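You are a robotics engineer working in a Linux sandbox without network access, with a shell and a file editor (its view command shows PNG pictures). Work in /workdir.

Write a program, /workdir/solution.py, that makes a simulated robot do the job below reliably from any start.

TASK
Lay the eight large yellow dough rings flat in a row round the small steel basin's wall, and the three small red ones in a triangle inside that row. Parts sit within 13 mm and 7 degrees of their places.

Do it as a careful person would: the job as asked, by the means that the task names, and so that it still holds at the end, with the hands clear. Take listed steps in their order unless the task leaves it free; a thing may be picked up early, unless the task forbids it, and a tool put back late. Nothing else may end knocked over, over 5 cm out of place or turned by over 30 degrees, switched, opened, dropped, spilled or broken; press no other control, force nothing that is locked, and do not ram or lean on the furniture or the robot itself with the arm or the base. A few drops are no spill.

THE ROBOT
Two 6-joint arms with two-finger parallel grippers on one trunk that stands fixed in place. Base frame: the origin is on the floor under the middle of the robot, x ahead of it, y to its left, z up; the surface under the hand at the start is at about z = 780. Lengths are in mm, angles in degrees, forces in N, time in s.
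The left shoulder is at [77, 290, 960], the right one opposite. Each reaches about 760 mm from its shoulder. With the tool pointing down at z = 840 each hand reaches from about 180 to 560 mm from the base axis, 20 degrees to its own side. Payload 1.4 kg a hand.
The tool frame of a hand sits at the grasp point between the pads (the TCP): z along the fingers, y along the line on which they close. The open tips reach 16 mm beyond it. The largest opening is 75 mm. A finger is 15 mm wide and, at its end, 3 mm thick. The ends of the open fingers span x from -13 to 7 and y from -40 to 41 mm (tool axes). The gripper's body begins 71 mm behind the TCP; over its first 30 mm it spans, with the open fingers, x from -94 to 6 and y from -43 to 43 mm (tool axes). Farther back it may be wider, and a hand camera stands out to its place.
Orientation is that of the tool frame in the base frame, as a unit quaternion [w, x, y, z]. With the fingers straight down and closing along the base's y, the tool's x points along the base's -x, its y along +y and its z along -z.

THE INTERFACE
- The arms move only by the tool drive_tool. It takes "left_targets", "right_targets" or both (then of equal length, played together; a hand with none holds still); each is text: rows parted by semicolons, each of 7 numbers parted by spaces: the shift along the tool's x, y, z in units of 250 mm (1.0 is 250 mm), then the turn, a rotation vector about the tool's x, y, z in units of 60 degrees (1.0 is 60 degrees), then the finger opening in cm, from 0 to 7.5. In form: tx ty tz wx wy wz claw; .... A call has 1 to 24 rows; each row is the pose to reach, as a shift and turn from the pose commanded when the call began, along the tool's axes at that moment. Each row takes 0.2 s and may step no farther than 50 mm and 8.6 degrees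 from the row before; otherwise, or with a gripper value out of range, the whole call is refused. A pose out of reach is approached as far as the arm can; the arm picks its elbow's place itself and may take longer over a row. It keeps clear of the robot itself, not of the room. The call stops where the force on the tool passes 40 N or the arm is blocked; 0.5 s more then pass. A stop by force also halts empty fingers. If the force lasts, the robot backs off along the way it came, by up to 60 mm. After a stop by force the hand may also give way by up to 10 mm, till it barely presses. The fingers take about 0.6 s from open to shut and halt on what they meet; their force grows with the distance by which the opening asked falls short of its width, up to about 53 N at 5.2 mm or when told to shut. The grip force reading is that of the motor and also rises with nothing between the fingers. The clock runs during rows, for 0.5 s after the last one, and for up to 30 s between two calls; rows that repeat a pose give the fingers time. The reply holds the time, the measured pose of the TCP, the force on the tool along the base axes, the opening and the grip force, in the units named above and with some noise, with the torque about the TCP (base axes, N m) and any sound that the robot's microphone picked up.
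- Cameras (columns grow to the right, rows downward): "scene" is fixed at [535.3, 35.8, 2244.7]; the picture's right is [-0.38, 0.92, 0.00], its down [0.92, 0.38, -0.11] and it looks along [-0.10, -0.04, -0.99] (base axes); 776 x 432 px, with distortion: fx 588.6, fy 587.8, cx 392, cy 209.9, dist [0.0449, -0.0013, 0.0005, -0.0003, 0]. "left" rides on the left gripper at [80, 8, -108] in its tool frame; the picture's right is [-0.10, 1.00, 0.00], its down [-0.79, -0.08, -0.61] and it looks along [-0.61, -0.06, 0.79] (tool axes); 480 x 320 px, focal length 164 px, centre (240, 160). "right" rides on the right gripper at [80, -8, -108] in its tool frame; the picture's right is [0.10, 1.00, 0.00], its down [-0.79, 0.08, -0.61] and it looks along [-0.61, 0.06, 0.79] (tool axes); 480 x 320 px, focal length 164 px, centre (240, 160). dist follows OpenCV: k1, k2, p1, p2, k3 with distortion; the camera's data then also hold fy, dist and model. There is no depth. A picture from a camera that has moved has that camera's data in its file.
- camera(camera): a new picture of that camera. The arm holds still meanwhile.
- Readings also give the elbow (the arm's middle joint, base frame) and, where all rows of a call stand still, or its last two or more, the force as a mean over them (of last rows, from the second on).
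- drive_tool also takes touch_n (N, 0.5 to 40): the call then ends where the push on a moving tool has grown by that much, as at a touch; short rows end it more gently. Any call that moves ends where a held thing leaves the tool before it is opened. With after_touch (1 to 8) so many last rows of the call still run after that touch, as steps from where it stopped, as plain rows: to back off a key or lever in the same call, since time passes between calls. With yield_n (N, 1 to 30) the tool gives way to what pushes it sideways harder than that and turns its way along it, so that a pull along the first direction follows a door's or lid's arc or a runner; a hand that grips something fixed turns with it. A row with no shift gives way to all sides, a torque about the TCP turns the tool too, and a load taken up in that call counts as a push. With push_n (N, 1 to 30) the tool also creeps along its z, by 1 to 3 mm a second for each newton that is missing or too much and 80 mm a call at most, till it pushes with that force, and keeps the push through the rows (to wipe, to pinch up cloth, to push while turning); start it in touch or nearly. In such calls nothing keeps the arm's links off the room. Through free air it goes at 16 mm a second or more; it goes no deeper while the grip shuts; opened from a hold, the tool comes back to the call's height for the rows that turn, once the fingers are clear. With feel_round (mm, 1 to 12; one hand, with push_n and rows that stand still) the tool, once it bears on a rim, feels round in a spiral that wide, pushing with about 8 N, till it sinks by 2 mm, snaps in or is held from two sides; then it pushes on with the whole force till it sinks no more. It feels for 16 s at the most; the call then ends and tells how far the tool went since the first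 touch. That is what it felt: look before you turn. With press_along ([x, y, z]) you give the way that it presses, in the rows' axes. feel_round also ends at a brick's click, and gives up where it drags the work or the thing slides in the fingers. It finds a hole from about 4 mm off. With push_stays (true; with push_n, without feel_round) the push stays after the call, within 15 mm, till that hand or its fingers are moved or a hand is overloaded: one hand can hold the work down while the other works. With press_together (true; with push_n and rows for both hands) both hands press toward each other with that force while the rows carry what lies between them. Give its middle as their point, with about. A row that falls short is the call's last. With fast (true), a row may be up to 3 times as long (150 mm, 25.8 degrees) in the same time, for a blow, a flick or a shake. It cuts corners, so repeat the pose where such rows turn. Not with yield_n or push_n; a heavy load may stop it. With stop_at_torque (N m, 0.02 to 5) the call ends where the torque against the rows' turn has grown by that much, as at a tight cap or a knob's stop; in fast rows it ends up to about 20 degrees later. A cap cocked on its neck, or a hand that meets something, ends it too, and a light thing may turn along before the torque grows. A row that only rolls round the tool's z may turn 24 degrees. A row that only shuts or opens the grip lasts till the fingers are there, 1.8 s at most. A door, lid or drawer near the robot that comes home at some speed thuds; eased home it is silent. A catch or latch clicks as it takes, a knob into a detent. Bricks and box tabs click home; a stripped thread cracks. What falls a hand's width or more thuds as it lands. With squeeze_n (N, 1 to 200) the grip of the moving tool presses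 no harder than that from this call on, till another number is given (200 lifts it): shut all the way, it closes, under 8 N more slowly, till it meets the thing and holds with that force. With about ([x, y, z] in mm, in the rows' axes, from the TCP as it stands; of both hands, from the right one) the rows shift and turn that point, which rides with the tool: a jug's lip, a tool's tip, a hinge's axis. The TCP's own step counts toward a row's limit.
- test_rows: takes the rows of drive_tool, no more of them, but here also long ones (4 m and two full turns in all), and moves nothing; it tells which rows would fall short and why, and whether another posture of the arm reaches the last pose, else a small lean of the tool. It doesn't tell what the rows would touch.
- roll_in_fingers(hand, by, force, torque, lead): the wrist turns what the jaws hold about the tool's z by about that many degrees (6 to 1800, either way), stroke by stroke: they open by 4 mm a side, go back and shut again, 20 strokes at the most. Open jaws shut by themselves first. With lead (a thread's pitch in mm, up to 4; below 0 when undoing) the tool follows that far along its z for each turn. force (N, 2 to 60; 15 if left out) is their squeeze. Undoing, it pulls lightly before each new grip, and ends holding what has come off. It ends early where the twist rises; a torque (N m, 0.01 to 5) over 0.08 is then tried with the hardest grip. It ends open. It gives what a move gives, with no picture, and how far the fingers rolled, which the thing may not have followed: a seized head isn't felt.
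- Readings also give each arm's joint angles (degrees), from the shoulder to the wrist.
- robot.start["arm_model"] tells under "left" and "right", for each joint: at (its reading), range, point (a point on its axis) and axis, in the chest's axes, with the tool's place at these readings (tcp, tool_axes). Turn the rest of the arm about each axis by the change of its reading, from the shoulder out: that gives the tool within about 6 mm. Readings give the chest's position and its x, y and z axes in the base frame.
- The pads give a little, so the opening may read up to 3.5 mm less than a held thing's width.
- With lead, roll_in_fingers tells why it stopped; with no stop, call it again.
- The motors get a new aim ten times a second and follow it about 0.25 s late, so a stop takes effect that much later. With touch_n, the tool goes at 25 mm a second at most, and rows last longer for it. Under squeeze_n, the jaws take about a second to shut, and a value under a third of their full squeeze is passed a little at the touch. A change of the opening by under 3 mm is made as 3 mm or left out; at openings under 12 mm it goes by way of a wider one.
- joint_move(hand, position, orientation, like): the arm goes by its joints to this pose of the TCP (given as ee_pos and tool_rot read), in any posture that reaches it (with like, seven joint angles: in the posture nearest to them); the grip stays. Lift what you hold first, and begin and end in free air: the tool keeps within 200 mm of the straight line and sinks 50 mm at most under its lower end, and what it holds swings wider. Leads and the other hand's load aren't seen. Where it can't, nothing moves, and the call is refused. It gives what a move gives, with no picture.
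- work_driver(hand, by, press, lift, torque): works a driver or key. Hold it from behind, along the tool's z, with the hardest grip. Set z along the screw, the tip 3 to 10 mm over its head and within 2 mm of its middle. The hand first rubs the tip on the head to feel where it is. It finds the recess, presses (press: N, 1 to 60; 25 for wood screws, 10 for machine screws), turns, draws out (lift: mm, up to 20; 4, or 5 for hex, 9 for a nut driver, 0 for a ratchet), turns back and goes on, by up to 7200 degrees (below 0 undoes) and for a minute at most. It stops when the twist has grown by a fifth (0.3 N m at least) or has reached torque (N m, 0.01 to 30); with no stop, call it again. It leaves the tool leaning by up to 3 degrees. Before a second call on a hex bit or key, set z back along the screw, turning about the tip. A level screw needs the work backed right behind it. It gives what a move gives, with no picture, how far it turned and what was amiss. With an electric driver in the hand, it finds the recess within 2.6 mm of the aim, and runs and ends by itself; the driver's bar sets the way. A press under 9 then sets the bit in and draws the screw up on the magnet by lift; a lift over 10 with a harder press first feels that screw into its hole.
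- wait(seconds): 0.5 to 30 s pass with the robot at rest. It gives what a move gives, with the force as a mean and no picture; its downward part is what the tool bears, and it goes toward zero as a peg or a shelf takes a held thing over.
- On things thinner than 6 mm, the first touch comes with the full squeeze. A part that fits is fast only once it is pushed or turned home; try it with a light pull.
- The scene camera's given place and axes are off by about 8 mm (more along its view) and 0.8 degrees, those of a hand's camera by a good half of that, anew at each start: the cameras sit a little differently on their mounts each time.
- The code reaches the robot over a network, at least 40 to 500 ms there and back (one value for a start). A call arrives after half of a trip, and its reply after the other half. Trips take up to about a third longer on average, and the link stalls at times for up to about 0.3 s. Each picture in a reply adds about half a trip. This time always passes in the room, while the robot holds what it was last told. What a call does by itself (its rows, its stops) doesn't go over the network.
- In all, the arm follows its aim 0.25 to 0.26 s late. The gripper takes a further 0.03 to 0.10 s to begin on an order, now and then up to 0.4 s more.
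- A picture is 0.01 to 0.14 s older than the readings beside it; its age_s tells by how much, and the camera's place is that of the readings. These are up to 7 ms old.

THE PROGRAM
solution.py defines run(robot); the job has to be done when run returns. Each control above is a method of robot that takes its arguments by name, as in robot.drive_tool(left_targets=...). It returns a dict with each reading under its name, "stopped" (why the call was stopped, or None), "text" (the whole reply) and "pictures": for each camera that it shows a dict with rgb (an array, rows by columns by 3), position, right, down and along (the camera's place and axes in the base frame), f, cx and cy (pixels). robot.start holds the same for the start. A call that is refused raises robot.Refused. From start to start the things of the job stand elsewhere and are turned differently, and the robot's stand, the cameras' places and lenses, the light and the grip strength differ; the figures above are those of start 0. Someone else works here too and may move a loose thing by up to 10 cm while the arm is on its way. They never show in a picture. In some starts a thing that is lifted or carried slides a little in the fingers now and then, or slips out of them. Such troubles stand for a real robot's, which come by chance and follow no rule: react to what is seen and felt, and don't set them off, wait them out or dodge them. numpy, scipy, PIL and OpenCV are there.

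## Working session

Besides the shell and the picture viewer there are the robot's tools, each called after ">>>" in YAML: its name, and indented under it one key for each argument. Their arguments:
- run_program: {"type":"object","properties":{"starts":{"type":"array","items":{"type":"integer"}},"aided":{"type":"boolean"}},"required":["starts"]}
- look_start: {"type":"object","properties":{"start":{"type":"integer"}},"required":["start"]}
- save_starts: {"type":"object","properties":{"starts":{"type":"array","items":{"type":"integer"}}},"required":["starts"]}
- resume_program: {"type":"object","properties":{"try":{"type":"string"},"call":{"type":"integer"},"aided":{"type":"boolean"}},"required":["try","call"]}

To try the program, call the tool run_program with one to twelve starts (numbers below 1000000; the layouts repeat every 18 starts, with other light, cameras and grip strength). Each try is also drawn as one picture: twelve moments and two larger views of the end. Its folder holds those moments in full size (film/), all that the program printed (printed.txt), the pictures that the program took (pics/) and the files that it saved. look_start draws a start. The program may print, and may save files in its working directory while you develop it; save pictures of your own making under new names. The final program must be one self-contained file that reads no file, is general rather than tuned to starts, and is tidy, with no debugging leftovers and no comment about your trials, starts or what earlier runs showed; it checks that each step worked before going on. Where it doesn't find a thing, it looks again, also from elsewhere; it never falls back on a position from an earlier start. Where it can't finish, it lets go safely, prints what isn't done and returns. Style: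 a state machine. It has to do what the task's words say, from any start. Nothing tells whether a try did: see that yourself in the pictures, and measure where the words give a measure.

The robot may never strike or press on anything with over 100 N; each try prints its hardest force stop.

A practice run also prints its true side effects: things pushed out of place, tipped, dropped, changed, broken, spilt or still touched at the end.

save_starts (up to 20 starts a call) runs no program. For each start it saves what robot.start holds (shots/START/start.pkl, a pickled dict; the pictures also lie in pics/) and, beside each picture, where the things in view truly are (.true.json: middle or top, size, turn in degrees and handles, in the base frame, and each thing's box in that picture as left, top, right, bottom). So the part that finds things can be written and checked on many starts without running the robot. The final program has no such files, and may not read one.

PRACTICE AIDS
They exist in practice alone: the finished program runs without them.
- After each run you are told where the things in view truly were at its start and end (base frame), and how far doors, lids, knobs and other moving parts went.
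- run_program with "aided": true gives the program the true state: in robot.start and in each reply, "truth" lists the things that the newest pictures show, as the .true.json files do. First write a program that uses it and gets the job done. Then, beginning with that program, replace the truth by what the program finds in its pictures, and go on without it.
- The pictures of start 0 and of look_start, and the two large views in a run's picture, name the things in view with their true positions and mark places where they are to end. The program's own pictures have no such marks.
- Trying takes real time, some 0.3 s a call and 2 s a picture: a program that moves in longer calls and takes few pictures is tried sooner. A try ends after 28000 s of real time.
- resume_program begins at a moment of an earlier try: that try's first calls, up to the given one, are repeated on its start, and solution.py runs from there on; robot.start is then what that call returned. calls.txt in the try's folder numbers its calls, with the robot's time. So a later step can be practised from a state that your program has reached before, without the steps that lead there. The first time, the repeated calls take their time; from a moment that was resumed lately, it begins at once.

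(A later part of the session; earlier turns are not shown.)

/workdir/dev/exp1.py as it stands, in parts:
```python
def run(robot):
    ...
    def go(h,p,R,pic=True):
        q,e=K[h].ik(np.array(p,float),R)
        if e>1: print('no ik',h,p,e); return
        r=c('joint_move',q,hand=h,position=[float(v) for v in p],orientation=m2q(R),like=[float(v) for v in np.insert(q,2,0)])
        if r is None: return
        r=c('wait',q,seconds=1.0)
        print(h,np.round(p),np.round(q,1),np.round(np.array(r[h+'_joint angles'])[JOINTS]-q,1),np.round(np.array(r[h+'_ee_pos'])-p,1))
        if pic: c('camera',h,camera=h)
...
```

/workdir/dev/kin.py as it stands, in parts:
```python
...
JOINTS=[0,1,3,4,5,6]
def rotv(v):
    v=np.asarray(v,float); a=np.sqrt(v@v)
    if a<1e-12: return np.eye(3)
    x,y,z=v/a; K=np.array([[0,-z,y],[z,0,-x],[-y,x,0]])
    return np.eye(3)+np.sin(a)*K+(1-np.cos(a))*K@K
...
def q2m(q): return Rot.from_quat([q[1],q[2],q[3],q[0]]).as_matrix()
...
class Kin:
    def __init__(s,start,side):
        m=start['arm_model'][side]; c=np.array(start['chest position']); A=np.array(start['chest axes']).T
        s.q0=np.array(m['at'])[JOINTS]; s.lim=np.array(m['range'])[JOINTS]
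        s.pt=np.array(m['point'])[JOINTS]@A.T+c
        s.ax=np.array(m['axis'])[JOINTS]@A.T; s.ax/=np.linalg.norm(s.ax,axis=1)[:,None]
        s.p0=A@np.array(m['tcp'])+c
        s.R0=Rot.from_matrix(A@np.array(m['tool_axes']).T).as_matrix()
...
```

View /tmp/m0.png

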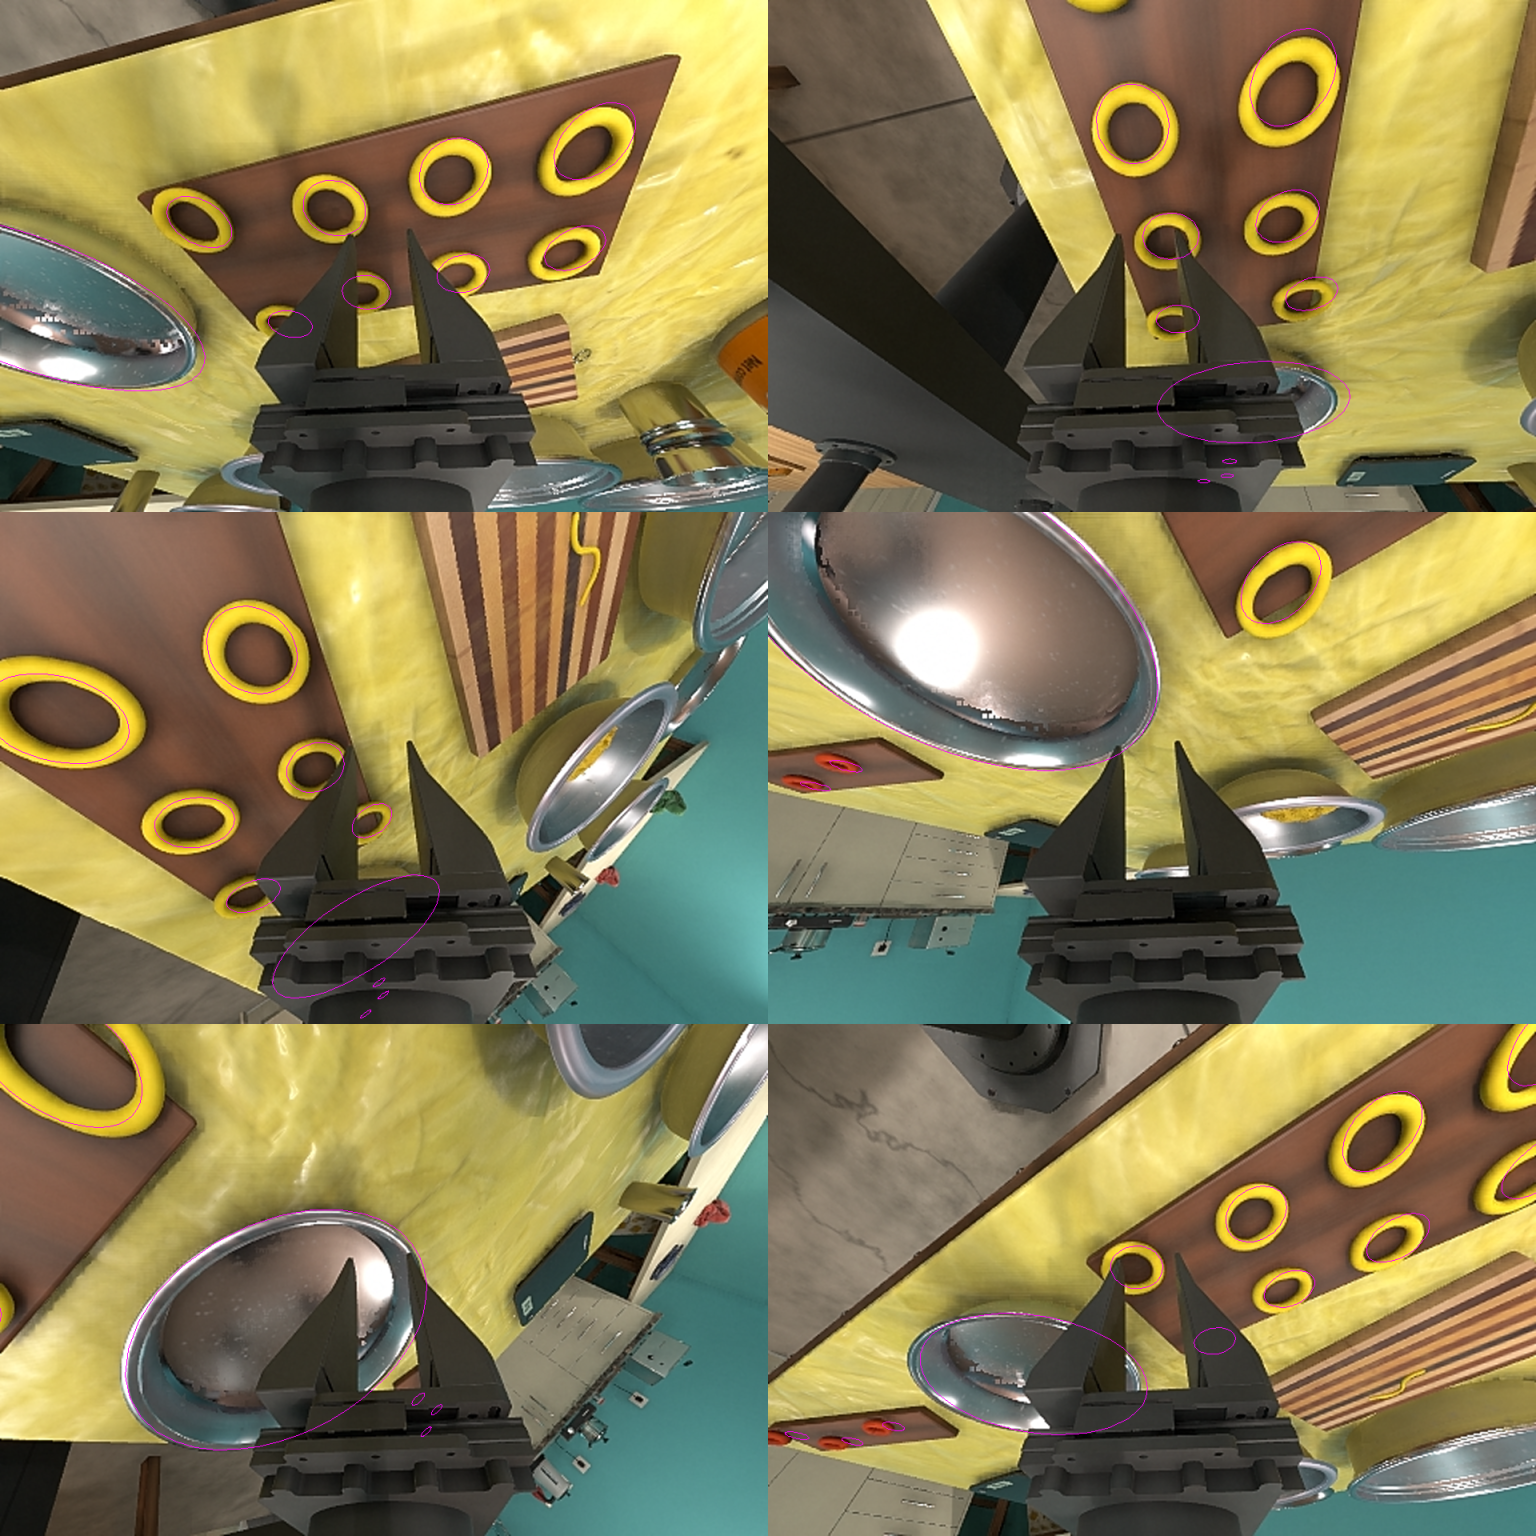

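```bash
cd /workdir/dev; cat > /tmp/a.py <<'E'
import sys; sys.path.insert(0,'/workdir/dev')
from kin import *
import cv2,json
np.set_printoptions(precision=2,suppress=True,linewidth=160)
rows=[]
for s in range(18):
    st=pickle.load(open(f'/workdir/shots/{s}/start.pkl','rb'))
    for cam in ['scene','left']:
        im=st['pictures'][cam]['rgb'].astype(np.float32)
        r,g,b=im[...,0],im[...,1],im[...,2]
        sat=(g-b)/(g+8); hue=(r-g)/(r+g+8)
        m=np.zeros(im.shape[:2],bool)
        for t in json.load(open(f'/workdir/shots/{s}/pics/000_{cam}.true.json'))['things']:
            if 'yellow' in t['name'] and t['tilt']==0:
                l,tp,rr,bt=t['box']; m[max(tp,0):bt,max(l,0):rr]=True
        y=(sat>0.25)&(abs(hue)<0.15)&(g>50)
        ring=m&y&(sat>np.percentile(sat[m&y],40)) if (m&y).any() else m
        tab=y&~m
        f=lambda k:np.percentile(k,[5,50,95])
        if ring.any(): print(s,cam[0],'ring',np.median(im[ring],0),f(sat[ring]),f(hue[ring]),'tab',np.median(im[tab],0),f(sat[tab]),f(hue[tab]))
        if cam=='left' and s in (0,3,7,16):
            rows.append(np.hstack([im[:200],np.dstack([np.clip(sat*255,0,255)]*3)[:200],np.dstack([np.clip(128+hue*1000,0,255)]*3)[:200]]))
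        if cam=='scene' and s in (1,4,12):
            sl=(slice(130,330),slice(150,630))
            rows.append(np.hstack([im[sl],np.dstack([np.clip(sat*255,0,255)]*3)[sl],np.dstack([np.clip(128+hue*1000,0,255)]*3)[sl]]))
cv2.imwrite('/tmp/m0.png',np.vstack(rows)[...,::-1].astype(np.uint8))
E
python3 /tmp/a.py
```

```text
0 s ring [193. 170.  57.] [0.57 0.63 0.67] [0.05 0.06 0.09] tab [170. 160.  85.] [0.31 0.44 0.51] [0.02 0.03 0.09]
0 l ring [166. 151.  43.] [0.62 0.67 0.72] [0.04 0.05 0.09] tab [155. 152.  82.] [0.3  0.43 0.5 ] [-0.01  0.02  0.06]
1 s ring [250. 222.  70.] [0.6  0.65 0.69] [0.02 0.06 0.11] tab [225. 205. 108.] [0.31 0.45 0.53] [0.   0.04 0.11]Traceback (most recent call last):
  File "/tmp/a.py", line 15, in <module>
    l,tp,rr,bt=t['box']; m[max(tp,0):bt,max(l,0):rr]=True
               ~^^^^^^^
KeyError: 'box'
```

View /tmp/m0.png

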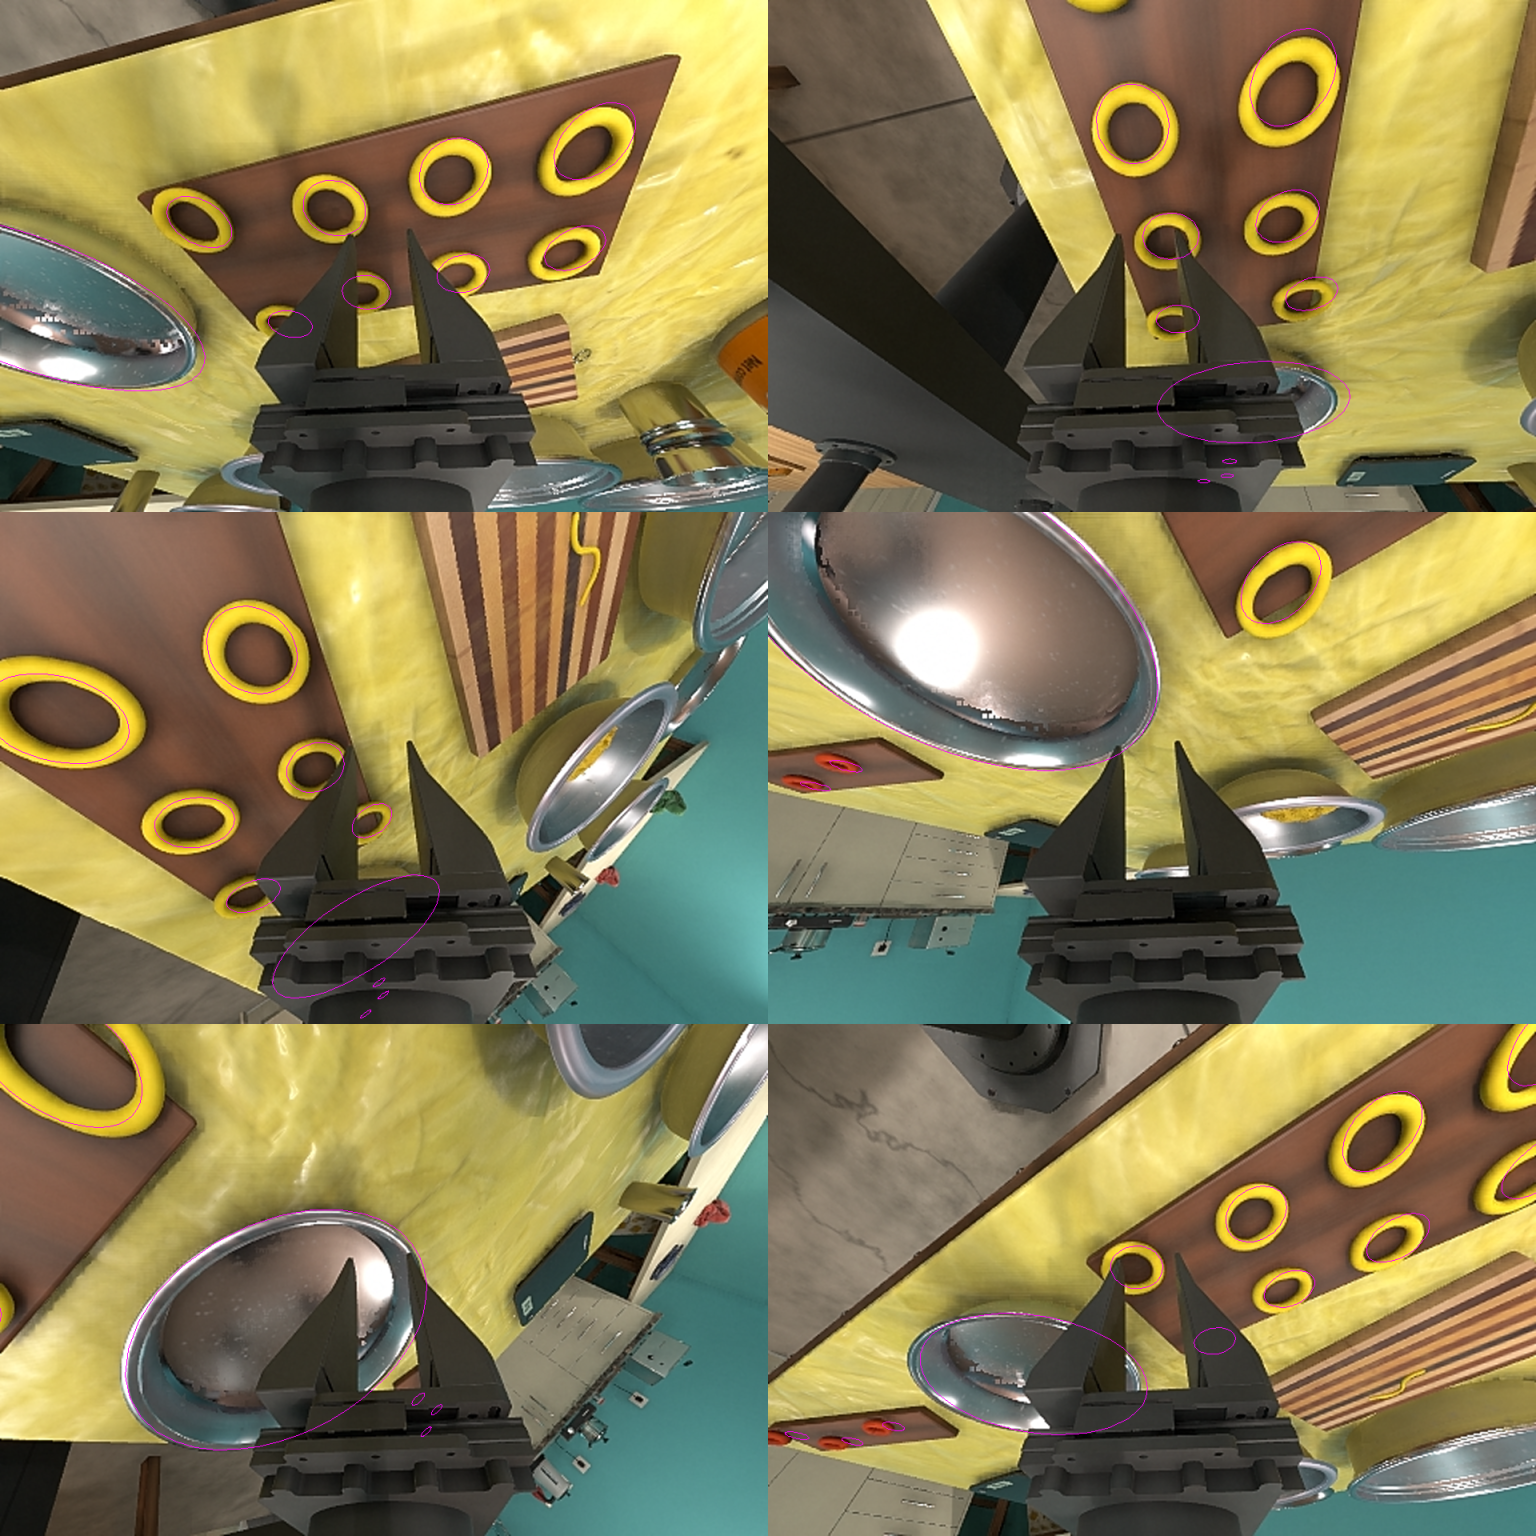

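```bash
cd /workdir/dev; rm /tmp/m0.png; sed -i "s/and t\['tilt'\]==0:/and t['tilt']==0 and 'box' in t:/" /tmp/a.py; python3 /tmp/a.py | awk 'NR%3==0'
```

```text
1 s ring [250. 222.  70.] [0.6  0.65 0.69] [0.02 0.06 0.11] tab [225. 205. 108.] [0.31 0.45 0.53] [0.   0.04 0.11]
2 l ring [221. 190.  58.] [0.61 0.66 0.81] [0.04 0.07 0.13] tab [236. 216. 118.] [0.3  0.42 0.5 ] [0.01 0.04 0.08]
4 s ring [153. 127.  35.] [0.63 0.68 0.75] [0.07 0.09 0.13] tab [156. 137.  70.] [0.32 0.47 0.59] [0.04 0.05 0.12]
5 l ring [214. 184.  48.] [0.65 0.7  0.82] [0.06 0.08 0.13] tab [193. 178.  93.] [0.29 0.46 0.53] [0.02 0.04 0.07]
7 s ring [218. 185.  58.] [0.61 0.65 0.72] [0.07 0.08 0.13] tab [173. 155.  78.] [0.27 0.47 0.56] [0.04 0.05 0.12]
8 l ring [178. 158.  41.] [0.65 0.7  0.87] [0.05 0.06 0.12] tab [200. 188.  97.] [0.31 0.45 0.53] [0.01 0.03 0.09]
10 s ring [178.5 164.   47. ] [0.62 0.67 0.73] [0.03 0.04 0.1 ] tab [161. 157.  83.] [0.33 0.44 0.52] [0.   0.01 0.08]
11 l ring [217. 191.  65.] [0.58 0.63 0.7 ] [0.03 0.06 0.12] tab [232. 219. 126.] [0.29 0.4  0.47] [0.   0.03 0.09]
13 s ring [231. 207.  78.] [0.53 0.58 0.68] [0.02 0.05 0.11] tab [199. 183. 102.] [0.29 0.42 0.5 ] [0.02 0.04 0.09]
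14 l ring [197.  171.   48.5] [0.64 0.68 0.77] [0.05 0.07 0.13] tab [227. 211. 115.] [0.31 0.43 0.51] [-0.08  0.03  0.07]
16 s ring [237. 208.  62.] [0.6  0.68 0.72] [0.03 0.06 0.09] tab [215. 200. 107.] [0.32 0.44 0.5 ] [0.   0.03 0.06]
17 l ring [214. 186.  45.] [0.65 0.72 0.77] [0.05 0.07 0.12] tab [183. 170.  90.] [0.32 0.45 0.52] [0.01 0.04 0.08]
```

View /tmp/m0.png

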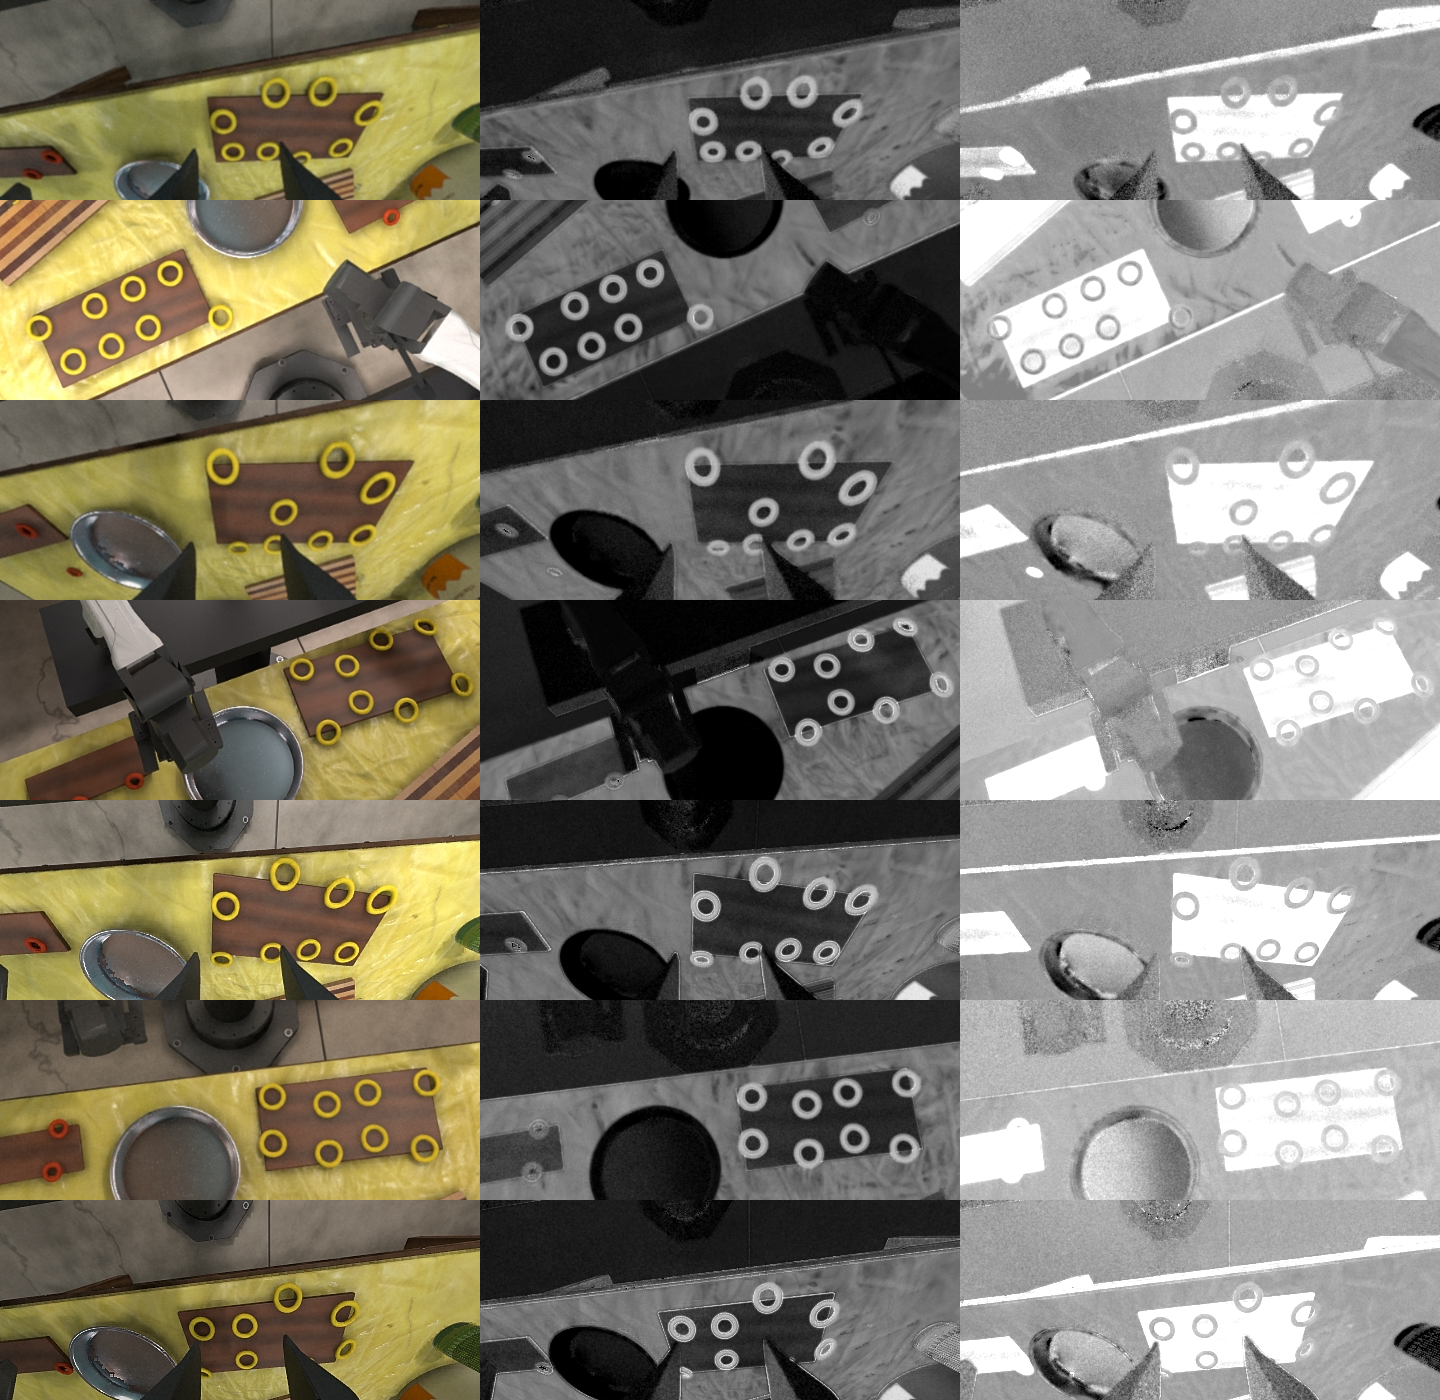

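```bash
cd /workdir/dev; cat > vis0.py <<'E'
from kin import *
import cv2
from scipy.optimize import least_squares
from scipy.ndimage import map_coordinates
def unit(v): return v/np.linalg.norm(v,axis=-1,keepdims=True)
class View:
    def __init__(s,pic):
        s.pic=pic; s.pos=np.array(pic['position'],float)
        s.R=Rot.from_matrix(np.array([pic['right'],pic['down'],pic['along']]).T).as_matrix()
        s.f=np.array([pic['f'],pic.get('fy',pic['f'])]); s.c=np.array([pic['cx'],pic['cy']])-0.5
        s.dist=np.array(pic.get('dist',[0]*5),float)
        im=cv2.GaussianBlur(pic['rgb'].astype(np.float32),(0,0),0.7); s.im=im
        r,g,b=im[...,0],im[...,1],im[...,2]
        s.sat=(g-b)/(g+8); s.hue=(r-g)/(r+g+8)
        cloth=(s.sat>0.3)&(abs(s.hue)<0.1)&(g>60)
        s.s0=float(np.median(s.sat[cloth]))
        s.feat={'yellow':(g-b)-s.s0*g,'red':r-2*g,'cloth':g-b}
        s.is_={'yellow':((s.sat>s.s0+0.1)&(s.hue<0.22)).astype(np.float32),'red':(s.hue>0.36).astype(np.float32),'cloth':(s.sat>0.28).astype(np.float32)}
    def project(s,X,pos=None,R=None):
        c=(X-(s.pos if pos is None else pos))@(s.R if R is None else R)
        u=c[...,:2]/np.maximum(c[...,2:],1.0)
        k1,k2,p1,p2,k3=s.dist
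        if k1:
            x,y=u[...,0],u[...,1];r2=x*x+y*y;k=1+r2*(k1+r2*(k2+r2*k3))
            u=np.stack([x*k+2*p1*x*y+p2*(r2+2*x*x),y*k+p1*(r2+2*y*y)+2*p2*x*y],-1)
        return u*s.f+s.c
def samp(a,u): return map_coordinates(a,[u[...,1],u[...,0]],order=1,mode='constant',cval=np.nan)
def outline(eye,c,n,R,r,N=48):
    e1=unit(np.cross(n,[0.3,0.9,0.1]));e2=np.cross(n,e1);a=np.arange(N)*2*np.pi/N
    rad=np.outer(np.cos(a),e1)+np.outer(np.sin(a),e2);P=c+R*rad;T=np.cross(n,rad)
    m=unit(np.cross(unit(P-eye),T)); m*=np.sign((eye-c)@n)
    return np.vstack([P+r*m,P-r*m]),np.vstack([m,-m]),np.vstack([T,T]),P
def edges(v,kind,X,m,T,reach,pos=None,R=None,sign=1):
    u=v.project(X,pos,R);t=unit(v.project(X+0.1*T,pos,R)-u);nr=np.c_[t[:,1],-t[:,0]]
    nr*=np.sign(((v.project(X+0.1*m,pos,R)-u)*nr).sum(1))[:,None]*sign
    st=np.arange(-reach-1,reach+1.01,0.5);pr=samp(v.feat[kind],u[:,None]+st[None,:,None]*nr[:,None])
    g=(pr[:,:-2]-pr[:,2:]);g=np.nan_to_num(g,nan=-99);st=st[1:-1]
    ins=samp(v.is_[kind],u[:,None]+(st[None,:,None]-1.5)*nr[:,None])>0.5
    k=np.argmax((g*ins)[:,1:-1],1)+1;i=np.arange(len(u))
    a,b,c=g[i,k-1],g[i,k],g[i,k+1];ok=(b>=a)&(b>=c)&(b>5)&ins[i,k]&(a>-90)&(c>-90)
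    d=st[k]+0.25*(a-c)/np.minimum(a-2*b+c,-1e-6)*ok
    return u+d[:,None]*nr,nr,ok
E
cat > calib0.py <<'E'
from vis0 import *
import sys
np.set_printoptions(precision=1,suppress=True,linewidth=160)
def fitcam(v,truth,x=np.zeros(6),p0=None):
    x=np.r_[x,0]
    objs=[(np.array(t['centre'],float),22 if 'yellow' in t['name'] else 14,'yellow' if 'yellow' in t['name'] else 'red') for t in truth if 'dough ring' in t['name'] and t['tilt']==0]
    basin=[np.array(t['centre'],float) for t in truth if 'small steel' in t['name']]
    def pose(x): 
        Q=rotv(np.radians(x[3:6])); return p0+Q@(v.pos-p0)+x[:3],Q@v.R
    for reach in (7,5,4,3,2,2):
        pos,R=pose(x);D=[]
        for c,Rr,k in objs:
            if (c-pos)@v.R[:,2]<40 or unit(pos-c)[2]<0.45: continue
            X,m,T,P=outline(pos,c,np.array([0,0,1.]),Rr,5)
            e,nr,ok=edges(v,k,X,m,T,reach,pos,R); ok&=e[:,1]<190
            D.append((X[ok],e[ok],nr[ok],np.ones(ok.sum())))
        for c in basin:
            X,m,T,P=outline(pos,np.r_[c[:2],815.0],np.array([0,0,1.]),119,2.5,120)
            k=np.linalg.norm((X-c)[:,:2]+0,axis=1); k=slice(0,120)
            e,nr,ok=edges(v,'cloth',X[k],m[k],T[k],reach,pos,R,-1); ok&=(X[k]-pos)@R[:,2]>30
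            #D.append((X[k][ok],e[ok],nr[ok],np.zeros(ok.sum())))
        if not D: return None
        X,e,nr,b=[np.concatenate(a) for a in zip(*D)]
        def res(x): return np.r_[((v.project(X,*pose(x))-e)*nr).sum(1)+b*x[6],x[:3]/30,x[3:6]/20]
        o=least_squares(res,x,loss='cauchy',f_scale=0.4*reach/2);x=o.x
    return x,len(X),np.median(abs(o.fun)),len(D)
if __name__=='__main__':
  for run in sys.argv[1:]:
    st,L=pickle.load(open(f'/workdir/runs/{run}/log.pkl','rb'))
    out=[]
    for i,(n,t,k,r) in enumerate(L):
        if n=='camera' and t in('left','right'):
            w=L[i-1][3];v=View(r['pictures'][t]);p0=np.array(w[t+'_ee_pos']);Rt=q2m(w[t+'_tool_rot'])
            o=fitcam(v,r['truth'],p0=p0)
            if o is None: continue
            x,N,md,nd=o
            print(np.array(w[t+'_joint angles'])[JOINTS],'base',x[:3],x[3:6],'tool',Rt.T@x[:3],Rt.T@x[3:6],'%.2f'%x[6],N,nd,'%.2f'%md)
            out.append((t,w,x,N,md))
    pickle.dump((st,out),open(f'/workdir/runs/{run}/cal.pkl','wb'))
E
python3 calib0.py 004_start5 004_start9
```

```text
[ 8.  25.2 80.6 75.5 89.8  0.9] base [-4.   2.5 -0.3] [ 0.7 -0.9  2.1] tool [4.2 2.  0.4] [-0.8 -0.8 -2.1] 0.85 719 8 0.26
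[ 8.  26.4 88.3 64.8 89.8  0.9] base [-3.3  2.  -0.6] [ 0.8 -1.   2.2] tool [3.6 1.5 0.6] [-0.9 -0.9 -2.1] 0.80 694 8 0.29
[ 8.  29.7 95.2 54.7 89.8  0.8] base [-3.4  2.6 -0.4] [ 0.5 -1.2  1.9] tool [3.7 2.2 0.4] [-0.6 -1.2 -1.9] 0.56 584 8 0.45
[ 7.9 33.4 90.2 55.2 89.9  0.6] base [-2.6  1.2 -0.5] [ 0.5 -1.4  1.9] tool [2.7 0.9 0.4] [-0.7 -1.3 -1.8] 0.51 634 8 0.50
[ 7.7 37.6 83.  58.1 89.9  0.5] base [-2.9 -0.1 -0.2] [ 0.6 -1.3  1.7] tool [ 2.8 -0.5  0.1] [-0.8 -1.2 -1.7] 0.51 702 8 0.53
[ 7.9 36.8 88.5 57.2 89.9  0.5] base [-3.9  1.4 -1. ] [ 0.6 -1.2  1.7] tool [4.  0.9 1.2] [-0.7 -1.1 -1.8] 0.39 556 8 0.61
[ 8.  32.7 94.7 54.9 89.9  0.5] base [-3.8  2.8 -1. ] [ 0.4 -1.3  1.7] tool [4.1 2.3 1.2] [-0.5 -1.2 -1.7] 0.41 510 8 0.54
[ 5.3 32.1 95.6 54.6 89.9  0.5] base [-3.8  0.7 -1.4] [ 0.5 -1.   1.4] tool [3.8 0.4 1.5] [-0.5 -1.  -1.4] 0.41 481 8 0.59
[ 1.9 32.  96.  54.3 89.9  0.5] base [-3.8  0.7 -1.2] [ 0.5 -1.   1.5] tool [3.7 0.6 1.3] [-0.5 -1.  -1.5] 0.45 474 8 0.53
[ 4.8 31.9 96.  54.4 89.9  0.5] base [-4.2  2.1 -0.7] [ 0.5 -1.1  1.5] tool [4.3 1.8 0.9] [-0.6 -1.  -1.6] 0.38 462 8 0.47
[ 8.2 31.9 96.  54.4 89.9  0.4] base [-3.6  2.1 -0.9] [ 0.5 -1.1  1.8] tool [3.8 1.6 1.1] [-0.6 -1.  -1.8] 0.50 501 8 0.51
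[ 8.3 28.6 89.3 62.8 89.9  0.4] base [-2.7  2.1 -1.6] [ 0.6 -1.4  2. ] tool [3.  1.7 1.6] [-0.7 -1.3 -2. ] 0.73 656 8 0.32
[ 12.9  28.5  96.2  57.5  89.9 -39.3] base [-2.1  3.7 -0.2] [ 0.7 -1.1  2. ] tool [4.2 0.7 0.3] [-1.2 -0.2 -2. ] 0.57 476 8 0.53
[ 15.4  22.4 104.8  54.8  89.9 -81.9] base [0.7 3.1 1. ] [ 1.2 -1.2  2.3] tool [ 3.2  0.2 -1. ] [-1.   1.3 -2.3] 0.58 438 8 0.53
[ 8.7 27.6 94.5 56.4 89.9 -0.9] base [-3.6  0.5 -0.5] [ 0.4 -1.4  1.5] tool [ 3.6 -0.1  0.4] [-0.7 -1.4 -1.4] 0.61 655 8 0.43
[ 3.8 27.5 95.8 56.3 89.9 39.5] base [-3.8 -1.8 -1.2] [ 0.8 -1.4  1.6] tool [4.2 0.7 1.2] [ 0.2 -1.7 -1.6] 0.45 657 8 0.50
[  1.4  22.3 105.1  54.6  89.9  82.1] base [-1.8 -3.2 -0.4] [ 1.3 -1.3  1.2] tool [3.5 1.3 0.4] [ 1.1 -1.5 -1.3] -0.71 415 8 0.55
[ 6.5 26.6 96.  38.4 89.9  0.8] base [-3.5  2.9 -0.2] [-0.3 -0.7  1.9] tool [ 3.6  2.6 -1.1] [-0.5 -0.7 -1.9] 0.23 596 8 0.63
[ 6.2 26.6 96.  28.2 89.9  0.7] base [-4.9  0.4  0.9] [-0.6 -0.7  1.5] tool [ 3.8 -0.1 -3.2] [-0.3 -0.8 -1.6] -0.81 338 8 0.65
[ 12.5  24.3 107.8  20.1  92.5 -83.4] base [-0.7  4.2  5.4] [ 0.5 -1.5  2.5] tool [ 4.   1.6 -5.4] [-1.5  1.7 -1.9] 0.20 317 8 0.54
[ -0.1  24.2 107.9  20.   87.7  83.6] base [-2.4 -5.1  0.9] [ 1.  -0.8  1.6] tool [ 5.3  1.1 -1.7] [ 0.6 -1.7 -1. ] -0.91 359 8 0.41
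[29.9 45.3 60.1 52.6 89.2  0.7] base [-1.8  4.4  5.2] [-2.4  1.6  1.6] tool [ 1.5  2.8 -6.3] [ 2.1  0.1 -2.5] -0.17 94 4 0.25
[31.9 45.3 60.2 38.5 89.4  0.8] base [0. 0. 0.] [0. 0. 0.] tool [0. 0. 0.] [0. 0. 0.] 0.00 0 1 0.00
[26.8 41.3 79.2 27.  87.8 84.9] base [20.1  2.  -7.3] [-0.2  7.1  7.8] tool [-12.3  -9.4  14.9] [-6.  -0.8 -8.6] -0.53 26 4 0.23
[ 37.1  41.2  79.3  26.9  92.1 -84.9] base [ 2.5 -2.1 -8.7] [2.8 1.4 1.9] tool [-0.3 -1.9  9. ] [ 2.6  2.5 -0.7] -0.72 60 2 0.21
[27.4 26.6 96.6 56.8 90.9 -0.7] base [-2.2  1.9 -1.6] [ 0.5 -1.7  1.5] tool [2.8 0.6 1.6] [-1.2 -1.3 -1.6] 0.53 551 8 0.36
[ -0.1   8.4 119.6  53.3  90.5  -0.4] base [-3.   0.9  0.8] [ 1.3 -0.2  2.1] tool [ 3.1  0.9 -0.7] [-1.2 -0.1 -2.1] 0.70 295 8 0.30
[-16.6  29.2  89.7  59.7  90.4  -0.3] base [-3.2  2.2 -1. ] [ 0.7 -0.7  1.8] tool [2.5 3.  1. ] [-0.5 -0.9 -1.8] 0.52 634 8 0.52
[ 8.7 29.7 94.9 54.7 89.8 -0.5] base [-3.4  0.7 -0.2] [ 0.5 -1.1  1.5] tool [3.5 0.1 0.1] [-0.7 -1.  -1.5] 0.56 609 8 0.44
[ 8.7 25.  80.8 75.6 90.2 -0.7] base [-10.8  -9.7   6. ] [-3.3 -4.1  1.7] tool [  9.3 -11.3  -5.8] [ 2.6 -4.6 -1.6] 0.70 692 8 0.33
[ 8.7 26.5 88.1 65.1 90.2 -0.6] base [-9.8 -9.2  6.2] [-3.2 -4.1  1.6] tool [  8.2 -10.7  -6.3] [ 2.5 -4.6 -1.6] 0.55 598 8 0.35
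[ 8.7 29.9 94.9 54.9 90.2 -0.6] base [-11.1 -10.    6.2] [-3.1 -5.1  1.9] tool [  9.3 -11.6  -6.3] [ 2.2 -5.5 -1.9] 0.03 389 7 0.48
[ 8.4 33.4 90.3 55.3 90.2 -0.5] base [-9.8 -7.7  5.9] [-3.4 -4.7  1.5] tool [ 8.4 -9.1 -6.1] [ 2.7 -5.1 -1.6] 0.36 426 7 0.48
[ 7.9 37.7 83.1 57.8 90.2 -0.5] base [-9.8 -7.9  6.5] [-3.3 -4.5  1.6] tool [ 8.4 -9.2 -6.7] [ 2.5 -4.9 -1.7] 0.25 542 7 0.54
[ 8.  36.6 88.3 57.2 90.2 -0.4] base [-10.7  -7.4   3.6] [-3.4 -6.   1.5] tool [ 9.6 -8.9 -3.2] [ 2.5 -6.4 -1.4] 0.16 314 7 0.58
[ 8.2 32.4 94.8 54.8 90.2 -0.4] base [-11.4  -6.4   2.8] [-3.5 -6.6  1.8] tool [10.4 -8.  -2.4] [ 2.6 -7.  -1.7] 0.03 265 7 0.45
[ 5.3 31.9 95.7 54.4 90.2 -0.3] base [-8.9 -7.5  3.9] [-3.1 -5.4  1.7] tool [ 8.3 -8.3 -3.6] [ 2.6 -5.6 -1.6] 0.38 260 7 0.41
[ 1.9 31.6 96.1 54.2 90.2 -0.1] base [-9.8 -9.6  6.2] [-2.  -5.4  2.4] tool [ 9.6 -9.9 -5.9] [ 1.9 -5.4 -2.4] 0.38 199 6 0.46
[ 5.  31.6 96.  54.3 90.2 -0.2] base [-9.9 -5.8  3.1] [-3.2 -6.3  1.9] tool [ 9.4 -6.6 -2.8] [ 2.7 -6.6 -1.8] 0.17 230 6 0.52
[ 8.1 31.6 96.  54.3 90.1 -0.4] base [-10.9  -6.2   3.4] [-3.5 -6.2  1.8] tool [10.  -7.7 -3. ] [ 2.6 -6.6 -1.7] 0.08 263 7 0.49
[ 8.1 28.3 89.9 62.8 90.1 -0.5] base [-9.1 -7.3  5.5] [-3.3 -4.3  2. ] tool [ 8.  -8.6 -5.4] [ 2.7 -4.7 -2. ] 0.58 481 8 0.35
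[ 12.9  28.   96.1  57.8  90.1 -39.5] base [-13.1  -4.4   5.5] [-2.6 -3.9  2.5] tool [  4.7 -13.1  -5.1] [-1.4 -4.5 -2.5] 0.29 401 7 0.49
[ 15.3  22.3 104.5  55.   90.2 -81.9] base [-10.3   2.1   5.3] [-3.2 -3.9  2.4] tool [  0.8 -10.7  -4.9] [-4.3 -2.7 -2.4] 0.52 437 8 0.41
[ 8.7 28.  94.3 56.7 90.2 -0.9] base [-9.8 -8.6  6.7] [-3.3 -4.2  1.6] tool [  8.1 -10.1  -6.9] [ 2.6 -4.7 -1.7] 0.44 458 8 0.44
[ 3.7 27.8 96.1 56.3 90.1 39.5] base [ 11.6  40.1 -19.6] [-13.3  -0.6 -11.9] tool [-32.9  25.7  19.6] [11.1  7.3 12. ] -0.21 83 7 0.49
[  1.4  22.5 104.3  55.3  90.2  81.9] base [ 45.9 -12.4  20.4] [ 2.  22.8  1.8] tool [  4.7 -46.5 -22.2] [-22.8   1.8  -1.8] 0.34 132 8 0.54
[ 6.4 26.7 96.  38.3 90.2  0.7] base [-12.5  -5.8   9.8] [-3.2 -4.8  1.1] tool [  8.1  -7.  -13.2] [ 2.2 -5.1 -1.9] -0.01 666 7 0.51
[ 6.2 26.7 96.  28.4 90.3  0.7] base [-13.6  -6.2  11.6] [-3.3 -4.8 -0. ] tool [  5.8  -7.5 -16.4] [ 2.5 -5.1 -1.3] -0.12 596 7 0.60
[ 12.6  24.2 107.6  20.6  92.2 -83.5] base [-13.1   6.   11. ] [-3.2 -3.5  0.4] tool [  4.4  -6.9 -16.2] [-3.8 -2.4 -1.6] 0.56 462 8 0.43
[ -0.1  24.1 107.9  20.2  87.9  83.3] base [-5.  -6.7 20.8] [-1.7 -6.   0.1] tool [  6.9  -6.1 -20.4] [ 6.2  0.8 -0.7] -0.06 358 8 0.68
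[29.9 45.6 60.  52.9 88.8  0.9] base [-20.3  -8.1   9.1] [-4.9 -2.9  0.2] tool [  9.6 -17.3 -13.1] [ 2.6 -4.9 -1.1] 0.05 352 7 0.44
[31.8 45.3 60.6 38.2 88.9  0.7] base [-21.5  -7.3   6.1] [-3.8 -4.4  0. ] tool [  8.3 -17.7 -13.1] [ 0.8 -5.7 -0.4] -0.26 81 4 0.24
[26.8 41.4 78.7 27.5 88.1 84.7] base [-13.3  -9.6  22.7] [-4.2 -3.5 -0.5] tool [ 14.7  -7.2 -22.7] [ 5.1  1.6 -0.6] 0.24 198 8 0.59
[ 37.   41.   79.4  26.9  91.7 -85.1] base [-10.2   1.5   7.4] [-2.5 -0.5  0. ] tool [ -4.3  -4.  -11.3] [-1.8 -1.6 -1. ] -0.19 201 4 0.49
[27.4 26.5 96.5 56.5 91.3 -0.7] base [-12.5 -11.2   5.8] [-4.6 -3.1  1.7] tool [  5.7 -15.6  -6.2] [ 2.6 -4.9 -1.8] -0.40 390 8 0.33
[  0.    8.3 119.4  53.9  90.6   0.6] base [0. 0. 0.] [0. 0. 0.] tool [0. 0. 0.] [0. 0. 0.] 0.00 0 7 0.00
[-16.5  29.6  89.5  59.9  90.7   0.6] base [22.1 -7.  -8.9] [ 4.7  1.3 -2.9] tool [-18.9 -13.2   9.1] [-4.9 -0.2  3. ] -0.34 72 6 0.56
[ 8.7 29.8 95.  54.9 90.2 -0.5] base [-11.6 -10.5   5.5] [-3.  -5.3  2. ] tool [  9.7 -12.2  -5.6] [ 2.1 -5.7 -2. ] 0.13 386 7 0.53
```

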